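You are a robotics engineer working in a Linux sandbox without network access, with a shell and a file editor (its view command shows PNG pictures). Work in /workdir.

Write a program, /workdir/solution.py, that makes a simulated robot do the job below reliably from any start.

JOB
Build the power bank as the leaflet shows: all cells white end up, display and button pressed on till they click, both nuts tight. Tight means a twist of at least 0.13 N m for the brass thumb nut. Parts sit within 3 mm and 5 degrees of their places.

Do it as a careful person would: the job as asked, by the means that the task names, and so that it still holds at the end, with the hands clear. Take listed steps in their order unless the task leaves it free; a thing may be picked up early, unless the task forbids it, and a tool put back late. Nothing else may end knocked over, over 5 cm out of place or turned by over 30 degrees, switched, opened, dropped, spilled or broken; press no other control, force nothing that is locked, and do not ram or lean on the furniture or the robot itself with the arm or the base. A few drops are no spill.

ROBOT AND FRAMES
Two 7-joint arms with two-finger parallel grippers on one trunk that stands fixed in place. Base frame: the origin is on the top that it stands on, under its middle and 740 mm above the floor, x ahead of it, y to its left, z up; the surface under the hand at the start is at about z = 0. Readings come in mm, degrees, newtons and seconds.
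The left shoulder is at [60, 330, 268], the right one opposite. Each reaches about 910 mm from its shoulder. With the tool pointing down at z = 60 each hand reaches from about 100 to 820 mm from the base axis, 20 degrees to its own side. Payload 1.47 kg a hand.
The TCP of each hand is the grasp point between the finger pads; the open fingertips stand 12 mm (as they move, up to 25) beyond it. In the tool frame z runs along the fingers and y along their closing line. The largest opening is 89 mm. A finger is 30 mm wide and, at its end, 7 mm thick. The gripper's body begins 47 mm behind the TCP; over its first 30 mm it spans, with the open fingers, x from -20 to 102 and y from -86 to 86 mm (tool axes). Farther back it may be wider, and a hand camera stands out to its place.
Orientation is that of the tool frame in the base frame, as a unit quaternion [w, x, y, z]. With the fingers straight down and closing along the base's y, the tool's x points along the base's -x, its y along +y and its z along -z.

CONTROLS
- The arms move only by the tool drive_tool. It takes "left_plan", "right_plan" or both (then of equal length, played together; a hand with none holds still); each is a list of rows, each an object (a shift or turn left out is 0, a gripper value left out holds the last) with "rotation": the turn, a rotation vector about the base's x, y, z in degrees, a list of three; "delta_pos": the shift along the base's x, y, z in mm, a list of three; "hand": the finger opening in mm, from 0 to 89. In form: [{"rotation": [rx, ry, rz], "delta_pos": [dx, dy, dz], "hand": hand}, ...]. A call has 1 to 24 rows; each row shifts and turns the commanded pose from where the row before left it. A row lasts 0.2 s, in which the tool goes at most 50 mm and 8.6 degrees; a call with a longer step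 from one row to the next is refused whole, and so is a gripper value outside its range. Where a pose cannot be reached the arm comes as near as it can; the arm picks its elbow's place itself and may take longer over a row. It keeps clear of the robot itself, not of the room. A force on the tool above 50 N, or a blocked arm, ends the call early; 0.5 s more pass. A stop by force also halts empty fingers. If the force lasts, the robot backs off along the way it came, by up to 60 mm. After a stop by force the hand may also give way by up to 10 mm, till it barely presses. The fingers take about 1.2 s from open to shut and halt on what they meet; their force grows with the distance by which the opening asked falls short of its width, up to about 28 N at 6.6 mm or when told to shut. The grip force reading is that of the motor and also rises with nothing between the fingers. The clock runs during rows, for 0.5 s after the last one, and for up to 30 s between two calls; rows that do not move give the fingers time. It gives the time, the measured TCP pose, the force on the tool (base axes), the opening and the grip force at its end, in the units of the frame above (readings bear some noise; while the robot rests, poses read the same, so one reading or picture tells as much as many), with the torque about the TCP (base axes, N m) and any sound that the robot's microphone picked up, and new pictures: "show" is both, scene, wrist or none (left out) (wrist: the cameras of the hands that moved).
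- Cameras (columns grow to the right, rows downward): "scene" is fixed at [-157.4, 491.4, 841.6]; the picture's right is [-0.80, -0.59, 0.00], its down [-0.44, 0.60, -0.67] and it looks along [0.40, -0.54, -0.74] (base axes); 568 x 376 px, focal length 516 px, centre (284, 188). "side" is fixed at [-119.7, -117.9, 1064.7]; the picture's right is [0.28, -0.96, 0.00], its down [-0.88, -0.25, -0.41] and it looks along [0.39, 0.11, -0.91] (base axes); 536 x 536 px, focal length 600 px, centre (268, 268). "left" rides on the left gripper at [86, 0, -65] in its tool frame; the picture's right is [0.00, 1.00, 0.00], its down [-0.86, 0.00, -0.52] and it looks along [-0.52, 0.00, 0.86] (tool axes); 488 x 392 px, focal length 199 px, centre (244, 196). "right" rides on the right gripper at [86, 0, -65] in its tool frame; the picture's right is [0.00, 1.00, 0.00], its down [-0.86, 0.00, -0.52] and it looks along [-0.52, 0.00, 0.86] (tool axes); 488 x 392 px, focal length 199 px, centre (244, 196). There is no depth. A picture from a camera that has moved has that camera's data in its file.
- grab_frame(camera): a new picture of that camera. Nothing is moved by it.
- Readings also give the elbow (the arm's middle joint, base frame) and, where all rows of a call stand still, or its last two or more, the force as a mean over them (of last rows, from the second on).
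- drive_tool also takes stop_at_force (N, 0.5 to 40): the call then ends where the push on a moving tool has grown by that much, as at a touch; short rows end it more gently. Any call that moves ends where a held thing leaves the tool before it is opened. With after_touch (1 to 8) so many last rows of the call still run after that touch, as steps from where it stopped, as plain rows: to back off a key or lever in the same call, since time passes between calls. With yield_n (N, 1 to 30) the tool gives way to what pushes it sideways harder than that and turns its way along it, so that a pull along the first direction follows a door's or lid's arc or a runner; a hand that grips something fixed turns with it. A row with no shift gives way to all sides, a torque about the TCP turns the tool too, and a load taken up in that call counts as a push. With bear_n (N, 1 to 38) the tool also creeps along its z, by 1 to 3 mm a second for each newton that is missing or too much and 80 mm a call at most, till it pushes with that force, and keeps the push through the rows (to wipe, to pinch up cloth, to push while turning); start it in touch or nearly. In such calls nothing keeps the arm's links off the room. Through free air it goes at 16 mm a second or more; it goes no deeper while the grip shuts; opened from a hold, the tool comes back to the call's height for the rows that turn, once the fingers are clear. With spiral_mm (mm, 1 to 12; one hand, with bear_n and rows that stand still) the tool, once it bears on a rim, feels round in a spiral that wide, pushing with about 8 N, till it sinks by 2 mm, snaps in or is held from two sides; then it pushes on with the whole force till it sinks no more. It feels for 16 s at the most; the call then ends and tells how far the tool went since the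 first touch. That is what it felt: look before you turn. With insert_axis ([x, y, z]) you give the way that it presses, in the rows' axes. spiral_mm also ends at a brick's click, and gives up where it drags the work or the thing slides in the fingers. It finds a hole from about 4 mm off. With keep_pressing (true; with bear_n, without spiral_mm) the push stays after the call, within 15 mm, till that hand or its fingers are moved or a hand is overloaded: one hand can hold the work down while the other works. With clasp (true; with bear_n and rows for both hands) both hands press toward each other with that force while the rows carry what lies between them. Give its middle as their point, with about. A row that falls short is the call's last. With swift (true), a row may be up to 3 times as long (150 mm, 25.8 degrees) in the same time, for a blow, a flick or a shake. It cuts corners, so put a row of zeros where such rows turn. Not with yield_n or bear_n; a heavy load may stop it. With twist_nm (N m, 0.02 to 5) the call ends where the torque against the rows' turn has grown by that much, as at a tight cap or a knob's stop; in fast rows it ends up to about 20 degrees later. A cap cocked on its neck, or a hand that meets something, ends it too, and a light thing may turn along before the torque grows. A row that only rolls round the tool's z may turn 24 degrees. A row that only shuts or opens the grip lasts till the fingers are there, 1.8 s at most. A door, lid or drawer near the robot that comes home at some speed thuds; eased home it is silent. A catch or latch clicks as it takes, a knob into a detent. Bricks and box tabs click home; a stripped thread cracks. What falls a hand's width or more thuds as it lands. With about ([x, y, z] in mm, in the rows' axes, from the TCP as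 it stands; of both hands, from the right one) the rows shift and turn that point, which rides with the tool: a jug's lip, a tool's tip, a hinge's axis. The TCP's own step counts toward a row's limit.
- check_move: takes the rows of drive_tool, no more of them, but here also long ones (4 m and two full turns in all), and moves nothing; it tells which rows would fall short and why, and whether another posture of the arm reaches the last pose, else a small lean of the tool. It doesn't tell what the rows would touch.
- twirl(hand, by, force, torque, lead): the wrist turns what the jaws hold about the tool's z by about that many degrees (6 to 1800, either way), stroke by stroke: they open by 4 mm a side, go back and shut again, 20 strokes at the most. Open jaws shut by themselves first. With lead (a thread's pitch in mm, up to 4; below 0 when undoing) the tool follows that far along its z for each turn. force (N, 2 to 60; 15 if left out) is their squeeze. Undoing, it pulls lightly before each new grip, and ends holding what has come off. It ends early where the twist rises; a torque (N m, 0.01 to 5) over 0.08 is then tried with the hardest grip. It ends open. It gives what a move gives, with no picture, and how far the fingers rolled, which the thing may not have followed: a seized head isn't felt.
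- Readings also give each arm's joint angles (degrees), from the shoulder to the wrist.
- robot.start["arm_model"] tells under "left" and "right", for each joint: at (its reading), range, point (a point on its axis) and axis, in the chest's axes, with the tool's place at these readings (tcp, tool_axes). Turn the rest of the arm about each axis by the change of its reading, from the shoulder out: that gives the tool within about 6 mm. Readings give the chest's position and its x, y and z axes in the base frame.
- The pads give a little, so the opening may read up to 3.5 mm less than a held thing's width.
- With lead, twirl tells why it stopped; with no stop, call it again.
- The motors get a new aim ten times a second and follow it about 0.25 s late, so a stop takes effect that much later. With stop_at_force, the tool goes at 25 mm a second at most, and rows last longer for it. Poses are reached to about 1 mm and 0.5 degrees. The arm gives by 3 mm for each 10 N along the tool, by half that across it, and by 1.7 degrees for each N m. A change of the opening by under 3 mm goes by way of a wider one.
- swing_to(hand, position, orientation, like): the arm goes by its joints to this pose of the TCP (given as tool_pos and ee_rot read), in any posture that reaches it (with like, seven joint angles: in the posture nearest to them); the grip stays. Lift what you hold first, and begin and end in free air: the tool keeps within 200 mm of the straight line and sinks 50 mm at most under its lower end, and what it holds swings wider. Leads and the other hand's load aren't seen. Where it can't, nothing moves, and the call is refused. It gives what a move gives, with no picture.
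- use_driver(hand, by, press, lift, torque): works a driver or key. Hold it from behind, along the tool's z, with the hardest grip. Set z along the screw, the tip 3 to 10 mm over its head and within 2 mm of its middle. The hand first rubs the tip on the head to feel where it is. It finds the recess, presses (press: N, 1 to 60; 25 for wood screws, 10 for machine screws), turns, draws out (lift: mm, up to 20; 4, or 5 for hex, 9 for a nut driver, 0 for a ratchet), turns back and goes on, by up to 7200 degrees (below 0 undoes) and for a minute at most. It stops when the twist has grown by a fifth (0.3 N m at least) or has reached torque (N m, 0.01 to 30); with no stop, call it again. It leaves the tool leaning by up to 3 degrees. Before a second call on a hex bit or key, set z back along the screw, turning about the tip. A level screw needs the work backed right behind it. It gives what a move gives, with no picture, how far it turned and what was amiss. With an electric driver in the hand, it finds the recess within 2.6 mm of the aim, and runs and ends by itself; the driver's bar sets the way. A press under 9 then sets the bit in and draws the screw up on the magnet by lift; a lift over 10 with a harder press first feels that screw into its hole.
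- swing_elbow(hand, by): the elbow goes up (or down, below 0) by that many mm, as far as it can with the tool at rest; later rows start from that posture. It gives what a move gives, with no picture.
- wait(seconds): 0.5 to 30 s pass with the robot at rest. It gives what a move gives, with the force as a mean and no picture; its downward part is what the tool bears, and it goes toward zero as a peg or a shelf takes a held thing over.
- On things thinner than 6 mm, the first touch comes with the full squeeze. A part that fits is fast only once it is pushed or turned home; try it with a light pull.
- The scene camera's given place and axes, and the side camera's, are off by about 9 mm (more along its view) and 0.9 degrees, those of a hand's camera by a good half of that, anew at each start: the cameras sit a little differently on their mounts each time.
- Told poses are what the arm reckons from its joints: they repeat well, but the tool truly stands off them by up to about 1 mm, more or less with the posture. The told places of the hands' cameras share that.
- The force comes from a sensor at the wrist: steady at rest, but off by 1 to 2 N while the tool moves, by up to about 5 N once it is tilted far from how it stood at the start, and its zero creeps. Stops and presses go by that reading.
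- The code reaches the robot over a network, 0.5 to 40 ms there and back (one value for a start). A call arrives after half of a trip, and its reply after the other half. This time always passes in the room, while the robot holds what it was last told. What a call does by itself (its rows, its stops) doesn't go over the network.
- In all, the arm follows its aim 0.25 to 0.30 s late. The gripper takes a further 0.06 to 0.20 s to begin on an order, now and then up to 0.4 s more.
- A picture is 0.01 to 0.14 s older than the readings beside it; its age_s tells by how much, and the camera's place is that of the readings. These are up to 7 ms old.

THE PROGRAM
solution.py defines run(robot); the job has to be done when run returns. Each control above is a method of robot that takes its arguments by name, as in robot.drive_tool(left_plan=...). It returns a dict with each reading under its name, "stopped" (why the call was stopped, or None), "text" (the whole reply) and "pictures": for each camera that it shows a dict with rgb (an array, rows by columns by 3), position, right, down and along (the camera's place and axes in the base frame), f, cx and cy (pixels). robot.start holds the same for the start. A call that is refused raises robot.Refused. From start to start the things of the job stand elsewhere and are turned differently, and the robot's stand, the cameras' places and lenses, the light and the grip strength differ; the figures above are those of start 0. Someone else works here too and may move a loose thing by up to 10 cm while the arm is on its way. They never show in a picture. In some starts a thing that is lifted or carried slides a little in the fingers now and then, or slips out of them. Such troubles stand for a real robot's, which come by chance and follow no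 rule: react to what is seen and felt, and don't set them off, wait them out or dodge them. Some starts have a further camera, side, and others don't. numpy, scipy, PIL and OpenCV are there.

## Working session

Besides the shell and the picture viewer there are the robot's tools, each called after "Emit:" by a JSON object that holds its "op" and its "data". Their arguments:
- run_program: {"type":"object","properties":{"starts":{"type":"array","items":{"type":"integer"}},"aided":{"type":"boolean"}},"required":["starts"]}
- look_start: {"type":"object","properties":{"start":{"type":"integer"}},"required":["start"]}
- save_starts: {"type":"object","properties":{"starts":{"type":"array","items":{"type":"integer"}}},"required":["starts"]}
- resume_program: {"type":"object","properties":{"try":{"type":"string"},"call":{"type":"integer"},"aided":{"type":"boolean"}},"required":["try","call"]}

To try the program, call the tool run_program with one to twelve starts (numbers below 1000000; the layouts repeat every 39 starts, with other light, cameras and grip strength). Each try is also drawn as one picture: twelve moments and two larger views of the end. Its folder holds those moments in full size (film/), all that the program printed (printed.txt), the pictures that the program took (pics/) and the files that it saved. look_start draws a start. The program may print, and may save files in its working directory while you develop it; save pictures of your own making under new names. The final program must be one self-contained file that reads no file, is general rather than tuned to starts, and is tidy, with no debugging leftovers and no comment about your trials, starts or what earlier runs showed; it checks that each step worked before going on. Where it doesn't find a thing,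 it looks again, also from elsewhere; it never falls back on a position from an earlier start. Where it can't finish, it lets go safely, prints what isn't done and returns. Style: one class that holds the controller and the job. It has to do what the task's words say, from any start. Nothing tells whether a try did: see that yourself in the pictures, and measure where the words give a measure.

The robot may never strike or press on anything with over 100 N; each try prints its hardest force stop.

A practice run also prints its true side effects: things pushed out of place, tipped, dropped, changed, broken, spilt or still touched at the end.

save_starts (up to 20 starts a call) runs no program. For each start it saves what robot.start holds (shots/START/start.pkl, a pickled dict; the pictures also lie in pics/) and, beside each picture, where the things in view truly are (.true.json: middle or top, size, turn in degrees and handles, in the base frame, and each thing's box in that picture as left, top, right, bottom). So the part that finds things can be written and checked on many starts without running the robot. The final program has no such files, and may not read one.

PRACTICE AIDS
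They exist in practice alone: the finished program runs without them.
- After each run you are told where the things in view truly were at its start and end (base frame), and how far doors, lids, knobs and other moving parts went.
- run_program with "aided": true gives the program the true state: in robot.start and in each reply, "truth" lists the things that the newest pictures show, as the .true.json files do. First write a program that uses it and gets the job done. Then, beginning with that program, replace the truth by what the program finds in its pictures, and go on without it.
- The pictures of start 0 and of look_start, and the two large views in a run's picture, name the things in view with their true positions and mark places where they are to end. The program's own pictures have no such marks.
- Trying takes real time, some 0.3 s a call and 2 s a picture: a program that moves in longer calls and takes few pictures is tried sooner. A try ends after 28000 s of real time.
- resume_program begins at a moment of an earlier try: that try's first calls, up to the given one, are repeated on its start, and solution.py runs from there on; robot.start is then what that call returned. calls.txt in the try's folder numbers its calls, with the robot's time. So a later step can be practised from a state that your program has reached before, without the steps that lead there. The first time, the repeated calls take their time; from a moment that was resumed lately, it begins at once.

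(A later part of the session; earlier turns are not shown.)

View /workdir/v/a.png

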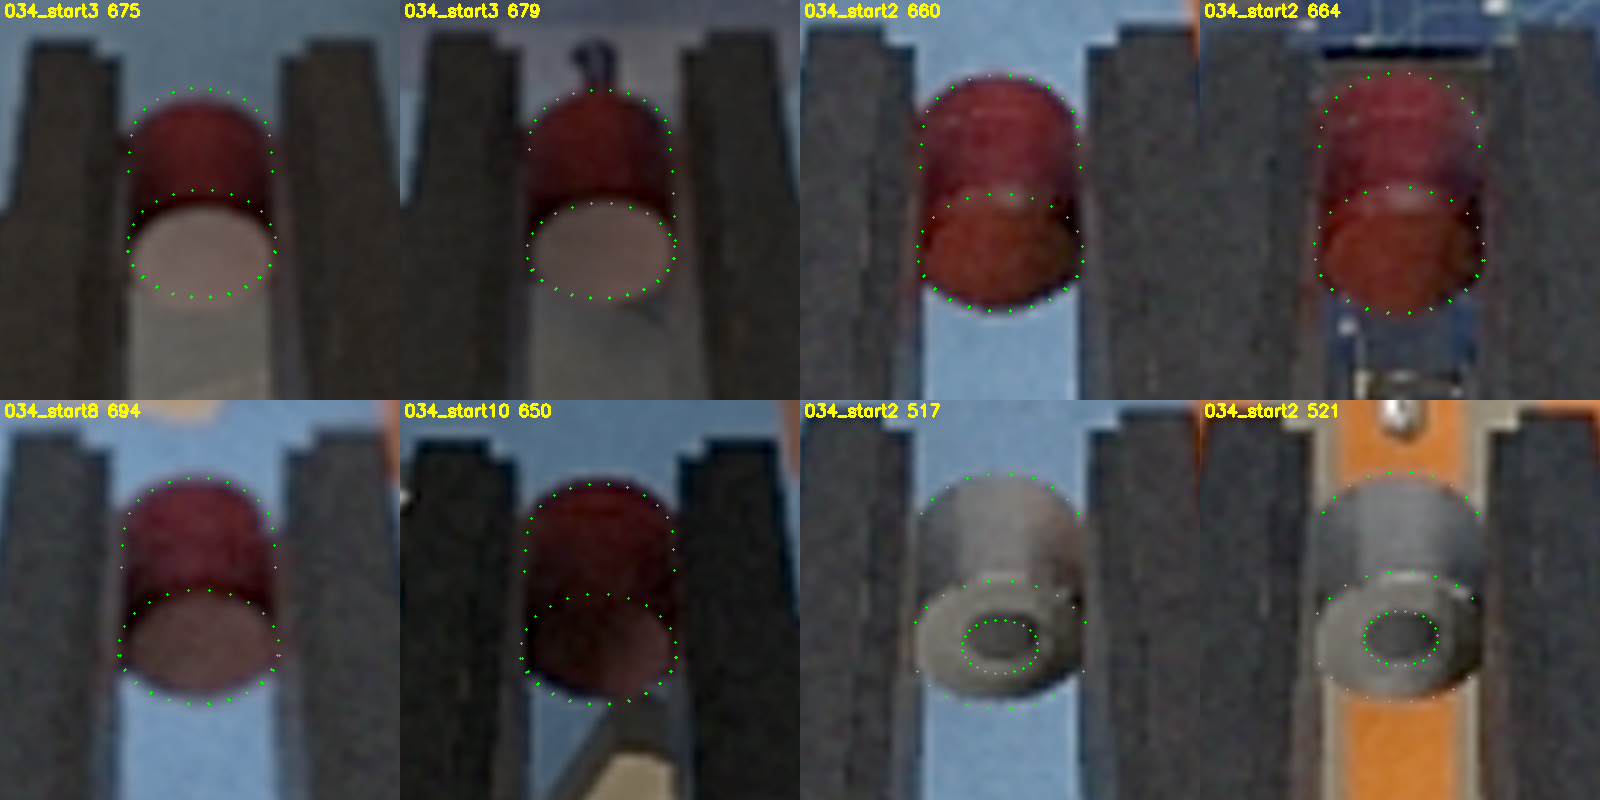

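```bash
cd /workdir; wc -l src/*.py; cat src/10_geometry.py src/20_robot.py src/30_edges.py
```

```text
  115 src/10_geometry.py
  131 src/20_robot.py
  155 src/30_edges.py
  133 src/35_parts.py
  223 src/40_finding.py
  259 src/50_motion.py
  151 src/60_seeing.py
  386 src/70_handling.py
 1553 total
import cv2
import numpy as np
from scipy.spatial.transform import Rotation
from types import SimpleNamespace

# ----------------------------------------------------------------------------------------------
# Poses (4 x 4, mm and degrees) and solids
# ----------------------------------------------------------------------------------------------

HANDS = ("left", "right")
DOWN = np.diag([-1.0, 1.0, -1.0, 1.0])


def shift(x=0.0, y=0.0, z=0.0):
    pose = np.eye(4)
    pose[:3, 3] = x, y, z
    return pose


def turn(x=0.0, y=0.0, z=0.0):
    pose = np.eye(4)
    pose[:3, :3] = Rotation.from_rotvec([x, y, z], degrees=True).as_matrix()
    return pose


def inverse(pose):
    result = np.eye(4)
    result[:3, :3] = pose[:3, :3].T
    result[:3, 3] = -pose[:3, :3].T @ pose[:3, 3]
    return result


def apply(pose, points):
    """Points (n, 3) moved by one pose, or by each of a stack of poses."""
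    return np.asarray(points) @ np.swapaxes(pose[..., :3, :3], -1, -2) + pose[..., None, :3, 3]


def step_between(start, end):
    """Shift and rotation vector from one pose to another, in the axes that both are given in."""
    rotation = Rotation.from_matrix(end[:3, :3] @ start[:3, :3].T).as_rotvec(degrees=True)
    return end[:3, 3] - start[:3, 3], rotation


def stepped(pose, delta, rotation):
    result = turn(*rotation) @ pose
    result[:3, 3] = pose[:3, 3] + delta
    return result


def poses_between(start, end, mm, degrees):
    delta, rotation = step_between(start, end)
    count = max(1, int(np.ceil(max(np.linalg.norm(delta) / mm, np.linalg.norm(rotation) / degrees))))
    return [stepped(start, delta * k / count, rotation * k / count) for k in range(1, count + 1)]


def yaw_of(pose):
    return np.degrees(np.arctan2(pose[1, 0], pose[0, 0]))


def tilt_of(pose):
    return np.degrees(np.arccos(np.clip(abs(pose[2, 2]), 0, 1)))


def level(pose, z=None):
    """The upright pose at the same place and with the same yaw."""
    return shift(pose[0, 3], pose[1, 3], pose[2, 3] if z is None else z) @ turn(z=yaw_of(pose))


def distance(a, b):
    return float(np.linalg.norm(a[:3, 3] - b[:3, 3]))


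def prism(length, width, bottom, top, radius=0.0, x=0.0, y=0.0):
    """An upright block with rounded corners; a cylinder if the radius is half its width."""
    return SimpleNamespace(pose=shift(x, y, (bottom + top) / 2), radius=radius,
                           half=np.array([length, width, top - bottom]) / 2)


def cylinder(diameter, bottom, top, x=0.0, y=0.0):
    return prism(diameter, diameter, bottom, top, diameter / 2, x, y)


def placed(pose, solids):
    return [SimpleNamespace(pose=pose @ s.pose, radius=s.radius, half=s.half) for s in solids]


def depth_outside(solid, points):
    """Signed distance of points from a solid."""
    local = np.abs((points - solid.pose[:3, 3]) @ solid.pose[:3, :3]) - solid.half
    x, y, z = local[..., 0] + solid.radius, local[..., 1] + solid.radius, local[..., 2]
    flat = np.hypot(np.maximum(x, 0), np.maximum(y, 0)) + np.minimum(np.maximum(x, y), 0) - solid.radius
    return np.hypot(np.maximum(flat, 0), np.maximum(z, 0)) + np.minimum(np.maximum(flat, z), 0)


def gap_to(solids, centres, radii, limit=40.0):
    """Smallest gap, up to limit, between the solids and each set of balls (..., n, 3)."""
    gap = np.full(centres.shape[:-2], limit)
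    low, high = centres.reshape(-1, 3).min(0), centres.reshape(-1, 3).max(0)
    for solid in solids:
        reach = np.abs(solid.pose[:3, :3]) @ solid.half + limit + np.max(radii)
        if (solid.pose[:3, 3] + reach > low).all() and (solid.pose[:3, 3] - reach < high).all():
            gap = np.minimum(gap, (depth_outside(solid, centres) - radii).min(-1))
    return gap


def gap_between(centres, radii, others, other_radii):
    """Smallest gap between two sets of balls."""
    apart = np.linalg.norm(centres[..., :, None, :] - others[..., None, :, :], axis=-1)
    return (apart - radii[:, None] - other_radii).min((-1, -2))


def grid(*axes):
    return np.stack(np.meshgrid(*axes, indexing="ij"), -1).reshape(-1, len(axes)).astype(float)


# ----------------------------------------------------------------------------------------------
# The robot's shape and kinematics
# ----------------------------------------------------------------------------------------------

# Balls that cover the right arm with all joints at zero: link, centre from the arm's foot, radius.
ARM_BALLS = np.array([
    (1, 0, 0, 267, 52), (2, 0, 72, 267, 52), (2, 0, 72, 330, 50), (2, 0, 72, 390, 55), (2, 0, 0, 435, 48),
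    (3, 5, 0, 480, 46), (3, 30, 0, 525, 48), (3, 52, 15, 561, 52),
    (4, 52, -72, 561, 62), (4, 15, -68, 600, 56), (4, -25, -62, 640, 56), (4, -25, -15, 675, 46),
    (4, -25, 0, 715, 44), (5, -25, 0, 750, 42), (5, -25, -35, 795, 42), (5, -25, -70, 845, 38),
    (5, -25, -70, 903, 45), (6, -25, 5, 903, 48), (6, -65, 0, 903, 45), (6, -101, 0, 895, 52),
    (6, -101, 0, 950, 42), (7, -101, 0, 985, 44)], float)
ARM_LINKS, ARM_RADII = ARM_BALLS[:, 0].astype(int), ARM_BALLS[:, 4]
ARM_FOOT = [cylinder(130, 0, 14), cylinder(96, 0, 267), prism(60, 60, 0, 60, 10, x=-60)]
CAMERA_POST = [cylinder(100, 0, 70), prism(172, 76, 60, 150, 25, x=-20)] + placed(
    shift(-15, 0, 150) @ turn(y=-14), [cylinder(44, 0, 640), prism(150, 150, 590, 740, 20)])
NOMINAL_MOUNT = np.array([[0, -0.8559, -0.5172, 86], [1, 0, 0, 0], [0, -0.5172, 0.8559, -65], [0, 0, 0, 1.0]])
FINGER_HALF_WIDTH = 16.0


def tip_reach(opening):
    """How far the fingertips stand beyond the TCP; the fingers move on an arc."""
    return np.sqrt(55.0 ** 2 - ((opening - 17.0) / 2) ** 2) - 29.8


def gripper_balls(opening):
    """Balls (x, y, z, radius) that cover the gripper in the tool frame, finest at the fingertips."""
    inner, tip = opening / 2, tip_reach(opening)
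    elbow = np.array([np.interp(opening, (10, 45, 89), v) for v in ((51, 67, 82), (-44, -53, -71))])
    knuckle = np.array([inner + 11, tip - 47])
    across = np.linspace(-15, 15, 6)
    half = [grid(across, (inner + 1, inner + 6), (tip - 1, tip - 7), [1]),
            grid(across[[0, 2, 3, 5]], (inner + 2, inner + 10.5), (tip - 16, tip - 26, tip - 36), [2]),
            grid((-8, 8), [knuckle[0]], [knuckle[1]], [9]),
            [(0, *(knuckle + (elbow - knuckle) * s), 12.5) for s in (0.3, 0.55, 0.8, 1.0)],
            grid((-10, 10), (14, 40), [-60], [13]), grid([0], [26], (-80, -110, -140), [32]),
            grid((-47,), [7], (-95, -115), [13]), grid((90, 104), [6], (-78, -88), [12])]
    half = np.concatenate([np.asarray(part, float) for part in half])
    middle = [(0, 0, -125, 38), (0, 0, -155, 40), (45, 0, -114, 8), (62, 0, -104, 8), (77, 0, -95, 8)]
    return np.concatenate([half, half * (1, -1, 1, 1), middle])


def gripper_blinds(opening):
    """Blocks that stand for the gripper where it hides things from its own camera."""
    inner, tip = opening / 2 - 0.5, tip_reach(opening) - 2
    fingers = [block for side in (-1, 1) for block in (
        prism(32, 13, tip - 41, tip, y=side * (inner + 6.5)), prism(32, 60, -80, tip - 33, y=side * (inner + 33)))]
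    return fingers + [prism(50, 110, -160, -47)]


def link_poses(points, axes, angles):
    """Displacement (n, 8, 4, 4) of each link for n sets of joint angles."""
    angles = np.radians(np.atleast_2d(angles))[..., None, None]
    cross = np.cross(np.eye(3), axes[:, None])
    joints = np.tile(np.eye(4), (len(angles), 7, 1, 1))
    joints[..., :3, :3] += np.sin(angles) * cross + (1 - np.cos(angles)) * (cross @ cross)
    joints[..., :3, 3] = points - (joints[..., :3, :3] @ points[..., None])[..., 0]
    links = [np.broadcast_to(np.eye(4), joints[:, 0].shape)]
    for k in range(7):
        links.append(links[-1] @ joints[:, k])
    return np.stack(links, 1)


def arm_from(model, chest):
    """The arm's description, brought to the posture with all joints at zero."""
    axes = np.array(model["axis"]) / np.linalg.norm(model["axis"], axis=1)[:, None]
    points = np.array(model["point"]) + chest
    links = link_poses(points, axes, -np.array(model["at"]))[0]
    tool = shift(*(model["tcp"] + chest))
    tool[:3, :3] = Rotation.from_matrix(np.array(model["tool_axes"]).T).as_matrix()
    side = np.sign(axes[0, 2])
    foot = points[0] * (1, 1, 0)
    return SimpleNamespace(points=apply(links[1:], points[:, None])[:, 0], tool=links[7] @ tool,
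                           axes=(links[1:, :3, :3] @ axes[..., None])[..., 0], side=side, foot=foot,
                           limits=np.array(model["range"]), balls=ARM_BALLS[:, 1:4] * (1, side, 1) + foot)


def arm_state(arm, angles):
    """Tool poses and the centres of the arm's balls for sets of joint angles."""
    links = link_poses(arm.points, arm.axes, angles)
    return links[:, 7] @ arm.tool, apply(links[:, ARM_LINKS], arm.balls[:, None])[:, :, 0]


def solve_joints(arm, target, angles, rounds):
    """Moves each set of joint angles to the target by the least motion; tells which got there."""
    angles = np.array(angles, float).reshape(-1, 7)
    for _ in range(rounds + 1):
        links = link_poses(arm.points, arm.axes, angles)
        tool = links[:, 7] @ arm.tool
        axes = (links[:, 1:, :3, :3] @ arm.axes[..., None])[..., 0]
        lever = tool[:, None, :3, 3] - apply(links[:, 1:], arm.points[:, None])[:, :, 0]
        columns = np.concatenate([np.cross(axes, lever) / 300, axes], -1)
        rotation = Rotation.from_matrix(target[:3, :3] @ tool[:, :3, :3].transpose(0, 2, 1)).as_rotvec()
        error = np.c_[(target[:3, 3] - tool[:, :3, 3]) / 300, rotation]
        normal = columns.transpose(0, 2, 1) @ columns + 1e-4 * np.eye(6)
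        change = (columns @ np.linalg.solve(normal, error[..., None]))[..., 0]
        angles += np.degrees(change / np.maximum(1, np.abs(change).max(1) / 0.5)[:, None])
    return angles, np.linalg.norm(error, axis=1) < 2e-3


def postures_for(arm, target, near):
    """Distinct postures in which the arm reaches the target, the elbow swung to various sides."""
    offset = target[:3, 3] - 200 * target[:3, 2] - arm.foot
    heading = np.degrees(np.arctan2(offset[1] * arm.side, offset[0]))
    seeds = [(heading - swivel * share, lean, swivel, 120, 0, 70, 0)
             for swivel, share in ((0, 0), (25, 0), (-25, 0), (45, 0.6), (-45, 0.6), (90, 0.6), (-90, 0.6))
             for lean in (-25, 30)]
    if np.hypot(*offset[:2]) < 330:
        seeds += [(heading - swivel, 10, swivel, 150, flip, -20, 0)
                  for swivel in (0, 70, -70) for flip in (150, -150, 100, -100)]
    seeds = np.array(seeds + [near], float)
    tools = arm_state(arm, seeds)[0][:, :3]
    roll = np.arctan2(tools[..., 1] @ target[:3, 0], tools[..., 0] @ target[:3, 0])
    seeds[:, 6] += np.degrees(roll) * arm.side
    angles, reached = solve_joints(arm, target, seeds, 14)
    angles[:, ::2] = (angles[:, ::2] + 180) % 360 - 180
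    distinct = []
    for posture in angles[reached & (joint_room(arm, angles) > 3)]:
        if all(np.abs(posture - other).max() > 8 for other in distinct):
            distinct.append(posture)
    return np.array(distinct).reshape(-1, 7)


def joint_room(arm, angles):
    return np.minimum(angles - arm.limits[:, 0], arm.limits[:, 1] - angles).min(-1)


def joint_line(start, end, degrees=3.0):
    return np.linspace(start, end, 2 + int(np.abs(end - start).max() / degrees))


# ----------------------------------------------------------------------------------------------
# Fitting a model's edges to pictures
# ----------------------------------------------------------------------------------------------

EDGE = np.dtype([("point", float, 3), ("span", float, 3), ("face", float, 3), ("wall", float, 3),
                 ("flat", bool), ("shade", float)])
EDGE_STEP = 2.5


def edges_of(solid, style="outline", shade=0):
    """Short pieces of a solid's edges: of its "outline", of a "cutout", or of its top as a flat "mark".

    shade is 1 where the inside is lighter than the outside, -1 where it is darker, else 0."""
    (length, width, height), radius = solid.half, solid.radius
    facets = 1 if radius == 0 else 3 if radius < min(length, width) else 6
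    angles = np.radians(np.linspace(0, 90, facets + 1) + 90 * np.arange(4)[:, None])
    middles = np.array([(1, 1), (-1, 1), (-1, -1), (1, -1)]) * (length - radius, width - radius)
    corners = (middles[:, None] + radius * np.stack([np.cos(angles), np.sin(angles)], -1)).reshape(-1, 2)
    corners = np.c_[corners, np.zeros(len(corners))]
    corners = corners[np.linalg.norm(np.roll(corners, -1, 0) - corners, axis=1) > 1e-6]
    sides, up = np.roll(corners, -1, 0) - corners, np.array([0, 0, 1.0])
    walls = np.cross(sides, up) / np.linalg.norm(sides, axis=1)[:, None] * (-1 if style == "cutout" else 1)
    lines = []
    for corner, side, wall, last_wall in zip(corners, sides, walls, np.roll(walls, 1, 0)):
        lines.append((corner + height * up, side, up, wall))
        if style != "mark":
            lines.append((corner - height * up, side, -up, wall))
        if style == "outline":
            lines.append((corner - height * up, 2 * height * up, last_wall, wall))
    pieces = []
    for start, span, face, wall in lines:
        count = int(np.ceil(np.linalg.norm(span) / EDGE_STEP))
        pieces += [(start + span * (k + 0.5) / count, span / count, face, wall, style == "mark", shade)
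                   for k in range(count)]
    return placed_edges(solid.pose, np.array(pieces, EDGE))


def placed_edges(pose, edges):
    edges = edges.copy()
    edges["point"] = apply(pose, edges["point"])
    for name in ("span", "face", "wall"):
        edges[name] = edges[name] @ pose[:3, :3].T
    return edges


def view_of(picture, pose, blinds=()):
    """A picture with its camera's pose, and the solids close to the camera that hide things from it."""
    image = cv2.GaussianBlur((picture["rgb"].astype(np.float32) / 255) ** 2.2, (0, 0), 0.6)
    return SimpleNamespace(image=image, pose=pose, focus=picture["f"], blinds=list(blinds),
                           centre=np.array([picture["cx"], picture["cy"]]) - 0.5)


def project(view, points):
    """The pixels of points, and whether they lie within the picture."""
    seen = (points - view.pose[:3, 3]) @ view.pose[:3, :3]
    pixels = view.centre + view.focus * seen[..., :2] / np.maximum(seen[..., 2:], 1)
    inside = (pixels > 2).all(-1) & (pixels < np.array(view.image.shape[1::-1]) - 3).all(-1)
    return pixels, inside & (seen[..., 2] > 20)


def hidden(eye, points, solids):
    """Which points the solids, taken as boxes, hide from the eye."""
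    result = np.zeros(points.shape[:-1], bool)
    for solid in solids:
        start = (eye - solid.pose[:3, 3]) @ solid.pose[:3, :3]
        way = (points - eye) @ solid.pose[:3, :3] + 1e-9
        half = solid.half - np.array([0.2, 0.2, 0]) * solid.radius
        first, second = (-half - start) / way, (half - start) / way
        enter, leave = np.minimum(first, second).max(-1), np.maximum(first, second).min(-1)
        result |= (enter < leave) & (leave > 0) & (enter < 0.99)
    return result


def sample(image, pixels):
    return cv2.remap(image, pixels.astype(np.float32), None, cv2.INTER_CUBIC, borderMode=cv2.BORDER_REPLICATE)


def look_across(edges, pose, view, reach, blinds=()):
    """Looks across each visible edge piece, reach pixels to either side, at every half pixel.

    Gives how far each piece moves in the picture per mm and degree of the part, its weight, and the
    strength of the picture's edges along that line."""
    local = inverse(pose) @ view.pose
    rays = local[:3, 3] - edges["point"]
    facing, walled = (edges["face"] * rays).sum(1) > 0, (edges["wall"] * rays).sum(1) > 0
    points = apply(pose, edges["point"])
    pixels, inside = project(view, points)
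    keep = inside & np.where(edges["flat"], facing, facing != walled)
    keep[keep] = ~hidden(view.pose[:3, 3], points[keep], view.blinds + list(blinds))
    edges, rays, pixels = edges[keep], rays[keep], pixels[keep]
    if not len(edges):
        return np.zeros((0, 6)), np.zeros(0), np.zeros((0, 4 * reach + 1))
    planes = np.cross(rays, edges["span"])
    planes *= np.sign((planes * (edges["wall"] + edges["face"] * ~edges["flat"][:, None])).sum(1))[:, None]
    normals, depths = planes @ local[:3, :2], -rays @ local[:3, 2]
    sizes = np.linalg.norm(normals, axis=1) + 1e-9
    normals /= sizes[:, None]
    gains = planes * (view.focus / depths / sizes)[:, None]
    motion = np.c_[gains, np.radians(np.cross(edges["point"], gains))]
    weights = np.minimum(1, view.focus * sizes / depths ** 2 / 2)
    line = pixels[:, None] + normals[:, None] * np.arange(-reach - 0.5, reach + 1, 0.5)[:, None]
    aside = 0.6 * weights[:, None, None] * normals[:, None, ::-1] * (1, -1)
    colours = (sample(view.image, line + aside) + sample(view.image, line - aside)) / 2
    change = colours[:, :-2] - colours[:, 2:]
    strength = np.linalg.norm(change, axis=2) * (change.sum(2) * edges["shade"][:, None] >= 0)
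    brightness = cv2.dilate(np.linalg.norm(colours, axis=2), np.ones((1, 13)))[:, 1:-1]
    return motion, weights, strength / (brightness + 0.015)


def nearest_edges(strength, tolerance):
    """For each line the offset of its best edge near the middle, and how far that can be trusted."""
    before, here, after = strength[:, :-2], strength[:, 1:-1], strength[:, 2:]
    peaks = (here >= before) & (here > after)
    offsets = (np.arange(here.shape[1]) - here.shape[1] // 2
               + (before - after) / np.minimum(2 * (before + after - 2 * here), -1e-6)) / 2
    trust = peaks * here ** 2 / (here ** 2 + 0.07 ** 2) / (1 + (offsets / tolerance) ** 2) ** 2
    best = np.arange(len(trust)), trust.argmax(1)
    return np.where(peaks[best], offsets[best], 0), trust[best]


def nudged(pose, offset):
    return pose @ shift(*offset[:3]) @ turn(*offset[3:])


def fit(edges, pose, views, spread, blinds=()):
    """Fits the edges to the views; spread tells how far the pose may be off (mm and degrees, own axes).

    Gives the pose, the share of the edges that the pictures bear out, and how much of them is in view."""
    def measured(offset, reach):
        found = [look_across(edges, nudged(pose, offset), view, reach, blinds) for view in views]
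        return [np.concatenate(part) for part in zip(*found)]

    spread, reach = np.array(spread, float), 20
    motion, weights, strength = measured(np.zeros(6), reach)
    if weights.sum() < 4:
        return pose, 0.0, 0.0
    some = np.linspace(0, len(weights) - 1, min(len(weights), 300)).astype(int)
    merit = (strength ** 2 / (strength ** 2 + 0.1 ** 2) * weights[:, None])[some]
    random, parents = np.random.default_rng(0), np.zeros((1, 6))
    for scale, blur in ((1.0, 2.0), (0.4, 1.5), (0.2, 1.0), (0.1, 0.5)):
        trials = np.repeat(parents, 800 // len(parents), 0) + random.normal(size=(800, 6)) * spread * scale
        trials = np.r_[parents, trials]
        columns = np.clip(np.rint(2 * (trials @ motion[some].T + reach)), 0, 4 * reach).astype(int)
        scores = cv2.GaussianBlur(merit, (9, 1), blur)[np.arange(len(some)), columns].sum(1) / weights[some].sum()
        parents = trials[np.argsort(0.004 * ((trials / spread) ** 2).sum(1) - scores)[:16]]
    offset = parents[0]
    for tolerance in (1.5, 1.2, 1.0, 0.8, 0.8):
        motion, weights, strength = measured(offset, 3)
        misses, trust = nearest_edges(strength, tolerance)
        weighted = motion.T * weights * trust
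        offset = offset + np.linalg.solve(weighted @ motion + np.diag(spread ** -2),
                                          weighted @ misses - offset / spread ** 2)
    return nudged(pose, offset), (weights * trust).sum() / max(weights.sum(), 4), weights.sum()
```

```bash
cd /workdir; cat src/35_parts.py src/40_finding.py
```

```text
# ----------------------------------------------------------------------------------------------
# The parts. Each one's origin is the middle of its underside, with x along its length.
# ----------------------------------------------------------------------------------------------

RODS = (-47.5, 47.5)
ROD_TOP = 108.0
BORES = grid((-31.5, -10.5, 10.5, 31.5), (-10.5, 10.5))
UNSEEN, OTHER, BLUE, NAVY, PURPLE, RED, ORANGE, BRASS, GREEN, BROWN, WHITE, DARK = range(12)
SOLID_COLOURS = [OTHER, NAVY, PURPLE, RED, ORANGE, BRASS, GREEN, WHITE, DARK]


def mark(length, width, z, radius=0.0, x=0.0, y=0.0, shade=0):
    return edges_of(prism(length, width, z, z, radius, x, y), "mark", shade)


def spot(diameter, z, x=0.0, y=0.0, shade=-1):
    return mark(diameter, diameter, z, diameter / 2, x, y, shade)


def kind_of(name, colour, count, body, features, extras=(), shade=0, turns=2, leans=False):
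    """turns is the number of ways round that look alike (0 if round); leans: it may lie aslant on a stand."""
    length, width, height = 2 * body.half[0], 2 * body.half[1], body.pose[2, 3] + body.half[2]
    return SimpleNamespace(name=name, colour=colour, count=count, length=length, width=width, height=height,
                           radius=body.radius, solids=[body, *extras], turns=turns, leans=leans,
                           edges=np.concatenate([edges_of(body, shade=shade), *features]))


def walls(top):
    return ([prism(114, 2.7, 0, top, y=y) for y in (-24.65, 24.65)]
            + [prism(2.7, 52, 0, top, x=x) for x in (-55.65, 55.65)])


def strips_and_holes(z):
    return [mark(76, 8, z + 0.25, y=y) for y in (-10.5, 10.5)] + [spot(4.9, z, x) for x in RODS]


BASE = kind_of("base", DARK, 1, prism(114, 52, 0, 12, 4),
               [mark(108.5, 46.5, 12, 2, shade=-1)] + [edges_of(cylinder(3.9, 14, ROD_TOP, x)) for x in RODS],
               [cylinder(4, 0, ROD_TOP, x) for x in RODS], shade=-1)
PLATE = kind_of("contact plate", GREEN, 1, prism(107, 45, 0, 5.1, 2.5), strips_and_holes(5.1), leans=True)
HOLDER = kind_of("cell holder", DARK, 1, prism(107, 45, 0, 24, 2.5),
                 [spot(19, 24, x, y) for x, y in BORES] + [spot(4.8, 24, x) for x in RODS], shade=-1)
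CELL = kind_of("cell", PURPLE, 8, cylinder(18.1, 0.7, 64.2), [spot(13.7, 65, shade=1)], turns=0)
CAP = kind_of("cell cap", ORANGE, 1, prism(107, 45, 0, 14, 2.5), strips_and_holes(14))
SPACER = kind_of("spacer", WHITE, 2, cylinder(12, 0, 10), [spot(12, 10, shade=1), spot(5, 10)], turns=0)
BOARD = kind_of("control board", NAVY, 1, prism(106, 43, 0, 2, 3),
                [spot(5, 2, x, shade=0) for x in RODS] + [mark(14, 6.5, 14, 0, -28, y, 1) for y in (-9, 9)]
                + [mark(14, 5, 8.4, x=6, shade=1), mark(20, 16, 4.8, x=6), mark(7, 7, 4.3, x=30, shade=1),
                   mark(9, 9, 5.2, 0, 27, 14)],
                [prism(14, 24.5, 2, 14, x=-28), prism(4, 9, 2, 14, x=-14), prism(20, 16, 2, 4.8, x=6),
                 prism(14, 5, 2, 8.4, x=6), prism(7, 7, 2, 9, x=30), prism(9, 9, 2, 5.2, 0, 27, 14)],
                turns=1, leans=True)
BUTTON = kind_of("button", RED, 1, cylinder(11.2, 0, 11.2), [spot(11, 11.2, shade=0)], turns=0)
DISPLAY = kind_of("display", WHITE, 1, prism(26.3, 20.2, 0, 9.7, 0.5),
                  [mark(26.4, 20.4, 9.7, shade=1), mark(22.5, 16.5, 9.7, shade=-1)])
CASE = kind_of("case", WHITE, 1, prism(114, 52, 0, 80, 4),
               [mark(114, 52, 80, 4, shade=1), mark(108.5, 46.4, 80, 2, shade=-1)])
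LID = kind_of("lid", DARK, 1, prism(114, 52, 0, 8, 4),
              [spot(4.8, 8, x) for x in RODS] + [mark(15, 7.6, 8, 2, -28, y) for y in (-9, 9)]
              + [mark(28, 22, 8, 2, 6), spot(13.9, 8, 30, shade=0), mark(5, 10.6, 8, 2.4, -14, shade=-1)],
              turns=1, leans=True)
NUT = kind_of("thumb nut", BRASS, 2, cylinder(18, 0, 9.9), [spot(18, 9.8, shade=0), spot(5, 9.5)], turns=0)
RACK = kind_of("rack", BROWN, 1, prism(190, 90, 0, 16, 2), [mark(190, 90, 16, 2)])
TRAY = kind_of("tray", BRASS, 1, prism(110, 90, 0, 20, 10), [])
PARTS = (BASE, PLATE, HOLDER, CELL, CAP, SPACER, BOARD, BUTTON, DISPLAY, CASE, LID, NUT)


def load_balls(kind, in_hand):
    """Balls that cover a held thing, in the tool frame."""
    balls = []
    for solid in placed(in_hand, kind.solids):
        inner = np.maximum(solid.half - 4, 0)
        balls += list(apply(solid.pose, grid(*(np.linspace(-h, h, 1 + int(np.ceil(h / 14))) for h in inner))))
    return np.c_[balls, np.full(len(balls), 5.5)]


def held_by(kind, hold, tips, offsets=(0,), drop=0):
    """The width between the fingers, their tips' height on the part, and the places along it to hold it at.

    drop is how far above its seat the part may be let go if the fingers cannot follow it all the way."""
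    vars(kind).update(hold=hold, tips=tips, offsets=offsets, drop=drop)


def goes_to(kind, seats, entry, guide):
    """The part's seats on the base, the height at which it begins to fit tightly, and the part it fits there."""
    vars(kind).update(seats=[shift(*seat) for seat in seats], entry=entry, guide=guide)


BASE.solids[:1] = [prism(114, 52, 0, 3, 4)] + walls(12)
CASE.solids[:1] = walls(80)
ALONG = (0, 14, -14, 27, -27)
held_by(BASE, 52, 4, (-16, 16, 0))
held_by(PLATE, 45, 0, ALONG, drop=17)
held_by(HOLDER, 45, 9, ALONG)
held_by(CELL, 18.2, 52, drop=16)
held_by(CAP, 45, 2, ALONG)
held_by(SPACER, 12, 2)
held_by(BOARD, 24.5, 4, (-28,))
held_by(BUTTON, 11.2, 4)
held_by(DISPLAY, 20.2, 2.5, (0, 5, -5))
held_by(CASE, 52, 55, ALONG)
held_by(LID, 52, 1, ALONG)
held_by(NUT, 18, 3.5)
goes_to(PLATE, [(0, 0, 3)], ROD_TOP, BASE)
goes_to(HOLDER, [(0, 0, 8)], ROD_TOP, BASE)
goes_to(CELL, [(x, y, 8) for x, y in BORES], 32, HOLDER)
goes_to(CAP, [(0, 0, 61)], ROD_TOP, BASE)
goes_to(SPACER, [(x, 0, 75) for x in RODS], ROD_TOP, BASE)
goes_to(BOARD, [(0, 0, 85)], ROD_TOP, BASE)
goes_to(BUTTON, [(30, 0, 89.3)], 95, BOARD)
goes_to(DISPLAY, [(6, 0, 89.6)], 95, BOARD)
goes_to(CASE, [(0, 0, 12)], 88, CAP)
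goes_to(LID, [(0, 0, 92)], ROD_TOP, CASE)
goes_to(NUT, [(x, 0, 100) for x in RODS], ROD_TOP, LID)
BOARD.seats.append(BOARD.seats[0] @ turn(z=180))


def ways_round(kind):
    """The turns about its own upright axis that leave a part looking the same."""
    return [turn(z=yaw) for yaw in np.arange(0, 360, 360 / (kind.turns or 24))]


def grips_on(kind):
    """Tool poses in the part's frame, each with a cost, the best first."""
    return [(abs(x - kind.offsets[0]) / 9, shift(x, 0, kind.tips + tip_reach(kind.hold)) @ turn(z=yaw) @ DOWN)
            for x in kind.offsets for yaw in ((0, 180) if kind.turns == 1 else (0,))]


def above(tool, hanging=0.0):
    """The pose over the given one at which the fingers, and what hangs from them, pass over everything."""
    return shift(z=max(0, CLEAR_HEIGHT + 26 + max(hanging, 0) - tool[2, 3])) @ tool


# ----------------------------------------------------------------------------------------------
# Finding things by their colours
# ----------------------------------------------------------------------------------------------

MAP_STEP = 2.0
# Colour, range of hue (degrees round grey in log red/green and log blue/green), least saturation.
HUES = ((BROWN, -80, -35, 0.3), (NAVY, 100, 130, 0.35), (PURPLE, 42, 88, 0.55), (RED, -22, 15, 0.9),
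        (ORANGE, -61, -28, 1.1), (BRASS, -105, -61, 1.0), (GREEN, -170, -122, 0.55))


def colours_of(view):
    """Names the colour of each pixel. The blue table serves as the reference for cast and brightness."""
    logs = np.log(cv2.GaussianBlur(view.image, (0, 0), 0.5) + 0.002)
    chroma, brightness = logs[..., [0, 2]] - logs[..., [1]], logs.mean(2)
    blue, some = np.array([-0.75, 0.57]), chroma[::4, ::4].reshape(-1, 2)
    for tolerance in (0.5, 0.25, 0.2):
        near = np.linalg.norm(some - blue, axis=1) < tolerance
        blue = np.median(some[near], 0) if near.sum() > 100 else blue
    table = np.linalg.norm(chroma - blue, axis=2) < 0.27
    share = cv2.blur(table.astype(np.float32), (41, 41))
    usual = np.median(brightness[table]) if table.any() else brightness.mean()
    brightness -= (cv2.blur(brightness * table, (41, 41)) + 0.02 * usual) / (share + 0.02)
    tint = chroma - blue - (0.73, -0.6)
    hue, saturation = np.degrees(np.arctan2(tint[..., 1], tint[..., 0])), np.linalg.norm(tint, axis=2)
    colours = np.full(hue.shape, OTHER, np.uint8)
    colours[(saturation < 0.38) & (brightness < 0.55)] = DARK
    colours[table] = BLUE
    for colour, low, high, least in HUES:
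        colours[(hue > low) & (hue < high) & (saturation > least) & ~table] = colour
    colours[(saturation < 0.45) & (brightness > 0.65)] = WHITE
    rows, columns = np.mgrid[1:hue.shape[0]:3, 1:hue.shape[1]:3]
    rays = np.stack([columns - view.centre[0], rows - view.centre[1], np.full(rows.shape, view.focus)], -1)
    rays = rays @ view.pose[:3, :3].T
    ends = view.pose[:3, 3] + rays * (view.pose[2, 3] / np.maximum(-rays[..., 2:], 20))
    covered = cv2.dilate(hidden(view.pose[:3, 3], ends, view.blinds).astype(np.uint8), np.ones((2, 2)))
    colours[cv2.resize(covered, hue.shape[::-1], interpolation=cv2.INTER_NEAREST) > 0] = UNSEEN
    return colours


def sharpness(camera, points):
    """How well a camera sees level patches at the points; 1 from straight above at 300 mm."""
    rays = camera[:3, 3] - points
    span = np.linalg.norm(rays, axis=-1)
    return (300 / span) ** 2 * np.maximum(rays[..., 2] / span, 0) ** 3


def map_points(area, z=0.0):
    """The points of a map of the area (least x, least y, greatest x, greatest y), by x and y."""
    x, y = np.meshgrid(np.arange(area[0], area[2], MAP_STEP), np.arange(area[1], area[3], MAP_STEP), indexing="ij")
    return np.stack([x, y, np.full(x.shape, z)], -1).astype(np.float32)


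def colour_map(view, points):
    pixels, inside = project(view, points)
    return cv2.remap(view.colours, pixels.astype(np.float32), None, cv2.INTER_NEAREST) * inside


def colour_shares(views, points, *groups):
    """For each group of colours, how far the views agree that the points have one of them."""
    total, shares = 1e-4, [0.0] * len(groups)
    for view in views:
        colours = colour_map(view, points)
        weight = (colours != UNSEEN) * np.minimum(sharpness(view.pose, points), 2) ** 2
        total = total + weight
        shares = [share + weight * np.isin(colours, group) for share, group in zip(shares, groups)]
    return [(share / total).astype(np.float32) for share in shares]


def colour_matches(kind, views, area, most):
    """Level poses at which the kind's top has its colour and stands out from what is round it."""
    points = map_points(area, kind.height + 5 * kind.leans)
    own, ground = colour_shares(views, points, WHITE if kind is CELL else kind.colour, [BLUE, BROWN, PURPLE])
    reach = int(np.hypot(kind.length, kind.width) / 2 / MAP_STEP) + 6
    patch = map_points((-reach * MAP_STEP,) * 2 + ((reach + 0.5) * MAP_STEP,) * 2)
    beyond = np.linalg.norm(patch, axis=2) - kind.length / 2
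    around = (beyond > 2) & (beyond < 12)
    if kind is CELL:
        ground, around = 2 * colour_shares(views, points - (0, 0, 20), [PURPLE])[0], beyond < 3
    best, best_yaw = np.zeros(own.shape), np.zeros(own.shape)
    for yaw in np.arange(0, 180, 4 if kind.length > 50 else 10) if kind.turns else [0]:
        depth = depth_outside(placed(turn(z=yaw), [prism(kind.length, kind.width, -99, 99, kind.radius)])[0], patch)
        inner, outer = (depth < (-2 if kind is CELL else 0)) & (depth > -9), (depth > 1.5) & (depth < 8)
        if kind in (CASE, DISPLAY):
            inner, outer = (depth < 0) & (depth > -2.7), outer | (depth < -4) & (depth > -10)
        score = cv2.filter2D(own, -1, inner / inner.sum() - 0.8 * outer / outer.sum(), borderType=cv2.BORDER_CONSTANT)
        best_yaw[score > best] = yaw
        best = np.maximum(best, score)
    best *= np.minimum(1, 2.5 * cv2.filter2D(ground, -1, around / around.sum()))
    matches = []
    while len(matches) < most and best.max() > 0.15:
        peak = np.unravel_index(best.argmax(), best.shape)
        matches.append((shift(*points[peak][:2]) @ turn(z=best_yaw[peak]), best[peak]))
        best[np.linalg.norm(points - points[peak], axis=2) < max(14, kind.width)] = 0
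    return matches


def best_views(views, point, count):
    """The views that show the point best."""
    seeing = [view for view in views if colour_map(view, point[None, None])[0, 0] != UNSEEN]
    return sorted(seeing, key=lambda view: -sharpness(view.pose, point))[:count]


def fit_lying(kind, pose, views, off=3.0, blinds=()):
    """Fits a thing that lies on the table, or on a stand, within about off mm of the pose."""
    if kind.leans:
        return fit(kind.edges, pose, views, (off, off, off, 2 * off, off, off), blinds)
    pose, support, amount = fit(kind.edges, pose, views, (off, off, 0.4, 0.01, 0.01, off if kind.turns else 0.01), blinds)
    return level(pose), support, amount


def find(kind, views, area, most=None):
    """The things of a kind that the views show in the area, the most certain first."""
    found = []
    for pose, match in colour_matches(kind, views, area, most or kind.count + (5 if kind.colour == DARK else 3)):
        near = best_views(views, pose[:3, 3] + (0, 0, kind.height), 3)
        if not near:
            continue
        starts = [pose @ turn(z=yaw) for yaw in ((0, 180) if kind.turns == 1 else (0,))]
        if kind.leans:
            starts = [p @ shift(z=z) @ turn(x=roll) for p in starts for z, roll in ((1, 0), (8, 0), (6, 12), (6, -12))]
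        pose = max((fit_lying(kind, start, near) for start in starts), key=lambda result: result[1])[0]
        pose, support, _ = fit_lying(kind, pose, near, 1.5)
        found.append(SimpleNamespace(kind=kind, pose=pose, support=support, match=match, failed=[]))
    return sorted(found, key=lambda thing: -thing.support * np.sqrt(thing.match))


def is_sure(thing):
    return thing.support * np.sqrt(thing.match) > {LID.name: 0.49, RACK.name: 0.22, TRAY.name: 0.2}.get(thing.kind.name, 0.37)


def overlap(thing, other):
    """Whether two things would have to stand in the same place; cells do stand in the rack."""
    if {thing.kind.name, other.kind.name} == {RACK.name, CELL.name}:
        return False
    small, large = sorted((thing, other), key=lambda entry: entry.kind.length)
    outline = placed(level(large.pose), [prism(large.kind.length, large.kind.width, -999, 999, large.kind.radius)])[0]
    return depth_outside(outline, small.pose[:3, 3]) < small.kind.width / 2 - 4


def room_from(views):
    """The walls where the blue table is seen to end, and the leaflets that lean against the back one."""
    points = map_points((-100, -1100, 900, 500))
    blue, paper = colour_shares(views, points, [BLUE], [WHITE, DARK])
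    table = points[cv2.erode((blue > 0.4).astype(np.uint8), np.ones((9, 9)), borderValue=0) > 0]
    right, back = table[:, 1].min() - 8, table[:, 0].max() + 8
    room = [prism(4000, 200, 0, 2000, y=right - 100), prism(200, 4000, 0, 2000, x=back + 100)]
    front = np.roll(paper, -2, 0) * np.roll(blue, 2, 0) * (points[..., 0] > 400) * (points[..., 0] < back - 100)
    line = map_points((-30, -212, 31, 213))
    yaws = np.arange(-7, 7.1, 0.5)
    bands = [np.abs(line[..., 0] + line[..., 1] * np.radians(yaw)) < 3 for yaw in yaws]
    scores = np.array([cv2.filter2D(front, -1, band / band.sum(), borderType=cv2.BORDER_CONSTANT) for band in bands])
    if scores.max() < 0.3:
        return room + leaflet(shift(back - 230, right), 3000)
    scores[..., np.argmax(scores.max((0, 1)) > 0.6 * scores.max()) + 120:] = 0
    yaw, row, column = np.unravel_index(scores.argmax(), scores.shape)
    middle = shift(*points[row, column]) @ turn(z=yaws[yaw])
    return room + leaflet(middle @ shift(-3, -220), 440) + leaflet(shift(middle[0, 3] - 20, middle[1, 3] + 220), 1000)


def leaflet(corner, width):
    return placed(corner @ turn(y=30.5), [prism(200, width, 0, 310, x=100, y=width / 2)])


# ----------------------------------------------------------------------------------------------
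# Where the cameras sit on the hands
# ----------------------------------------------------------------------------------------------

def finger_edges():
    """The outline of the open fingers as their own camera sees it, in the tool frame."""
    lines = (((-14.4, 44.4, -23), (0, 0, 28), (0, -1, 0)), ((-11, 44.4, 10.2), (22, 0, 0), (0, -1, 0)),
             ((15.4, 46.9, 9.9), (0, 4, 0), (0, 0, 1)), ((16, 51.45, -3), (0, 0, 12), (0, 1, 0)))
    return np.array([((start + np.multiply(span, share)) * side, np.multiply(span, side) / 8, (1, 0, -1),
                      np.multiply(outward, side), True, -1)
                     for start, span, outward in lines for side in ((1, 1, 1), (1, -1, 1))
                     for share in np.linspace(0, 1, 8)], EDGE)


FINGER_EDGES = finger_edges()


def mount_by_fingers(picture):
    """The camera's pose in the tool frame, from where the open fingers show in its picture."""
    view = view_of(picture, NOMINAL_MOUNT)
    starts = [NOMINAL_MOUNT @ shift(*offset) @ inverse(NOMINAL_MOUNT)
              for offset in grid((-7, 0, 7), (-7, 0, 7), (-18, -9, 0, 9, 18))]
    tool = max((fit(FINGER_EDGES, start, [view], (3, 3, 3, 0.1, 0.1, 0.1)) for start in starts),
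               key=lambda result: result[1])[0]
    return inverse(fit(FINGER_EDGES, tool, [view], (1, 1, 1, 0.3, 0.3, 0.3))[0]) @ NOMINAL_MOUNT


def carried_over(pose):
    """Turns a small shift and turn in a pose's own axes into one in the axes that it is given in."""
    result = np.kron(np.eye(2), pose[:3, :3])
    result[:3, 3:] = np.radians(np.cross(np.eye(3), pose[:3, 3]) @ pose[:3, :3])
    return result


def adjust_mounts(mounts, views, things):
    """Refines both cameras' mounts together with the poses of things that stand level on the table."""
    spread = np.r_[np.tile((2, 2, 2, 0.3, 0.3, 0.3), 2), np.tile((3, 3, 0.05, 0.01, 0.01, 3), len(things))]
    for tolerance in (4, 3, 2, 1.5, 1, 1, 1):
        normal, pull = np.diag(spread ** -2.0), np.zeros(len(spread))
        for view in views:
            view.pose = view.tool @ mounts[view.hand]
            bare = SimpleNamespace(**{**vars(view), "blinds": []})
            sights = [(k, thing.kind.edges, thing.pose, view) for k, thing in enumerate(things)]
            for k, edges, pose, seen_in in sights + [(None, FINGER_EDGES, view.tool, bare)]:
                motion, weights, strength = look_across(edges, pose, seen_in, 6)
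                misses, trust = nearest_edges(strength, tolerance)
                rows, first = np.zeros((len(motion), len(spread))), 6 * HANDS.index(view.hand)
                rows[:, first:first + 6] = -motion @ carried_over(inverse(pose) @ view.pose)
                if k is not None:
                    rows[:, 12 + 6 * k:18 + 6 * k] = motion
                normal += rows.T * weights * trust @ rows
                pull += rows.T * weights * trust @ misses
        changes = np.linalg.solve(normal, pull).reshape(-1, 6)
        mounts.update({hand: nudged(mounts[hand], change) for hand, change in zip(HANDS, changes)})
        for thing, change in zip(things, changes[2:]):
            thing.pose = level(nudged(thing.pose, change), 0)
    for view in views:
        view.pose = view.tool @ mounts[view.hand]
```

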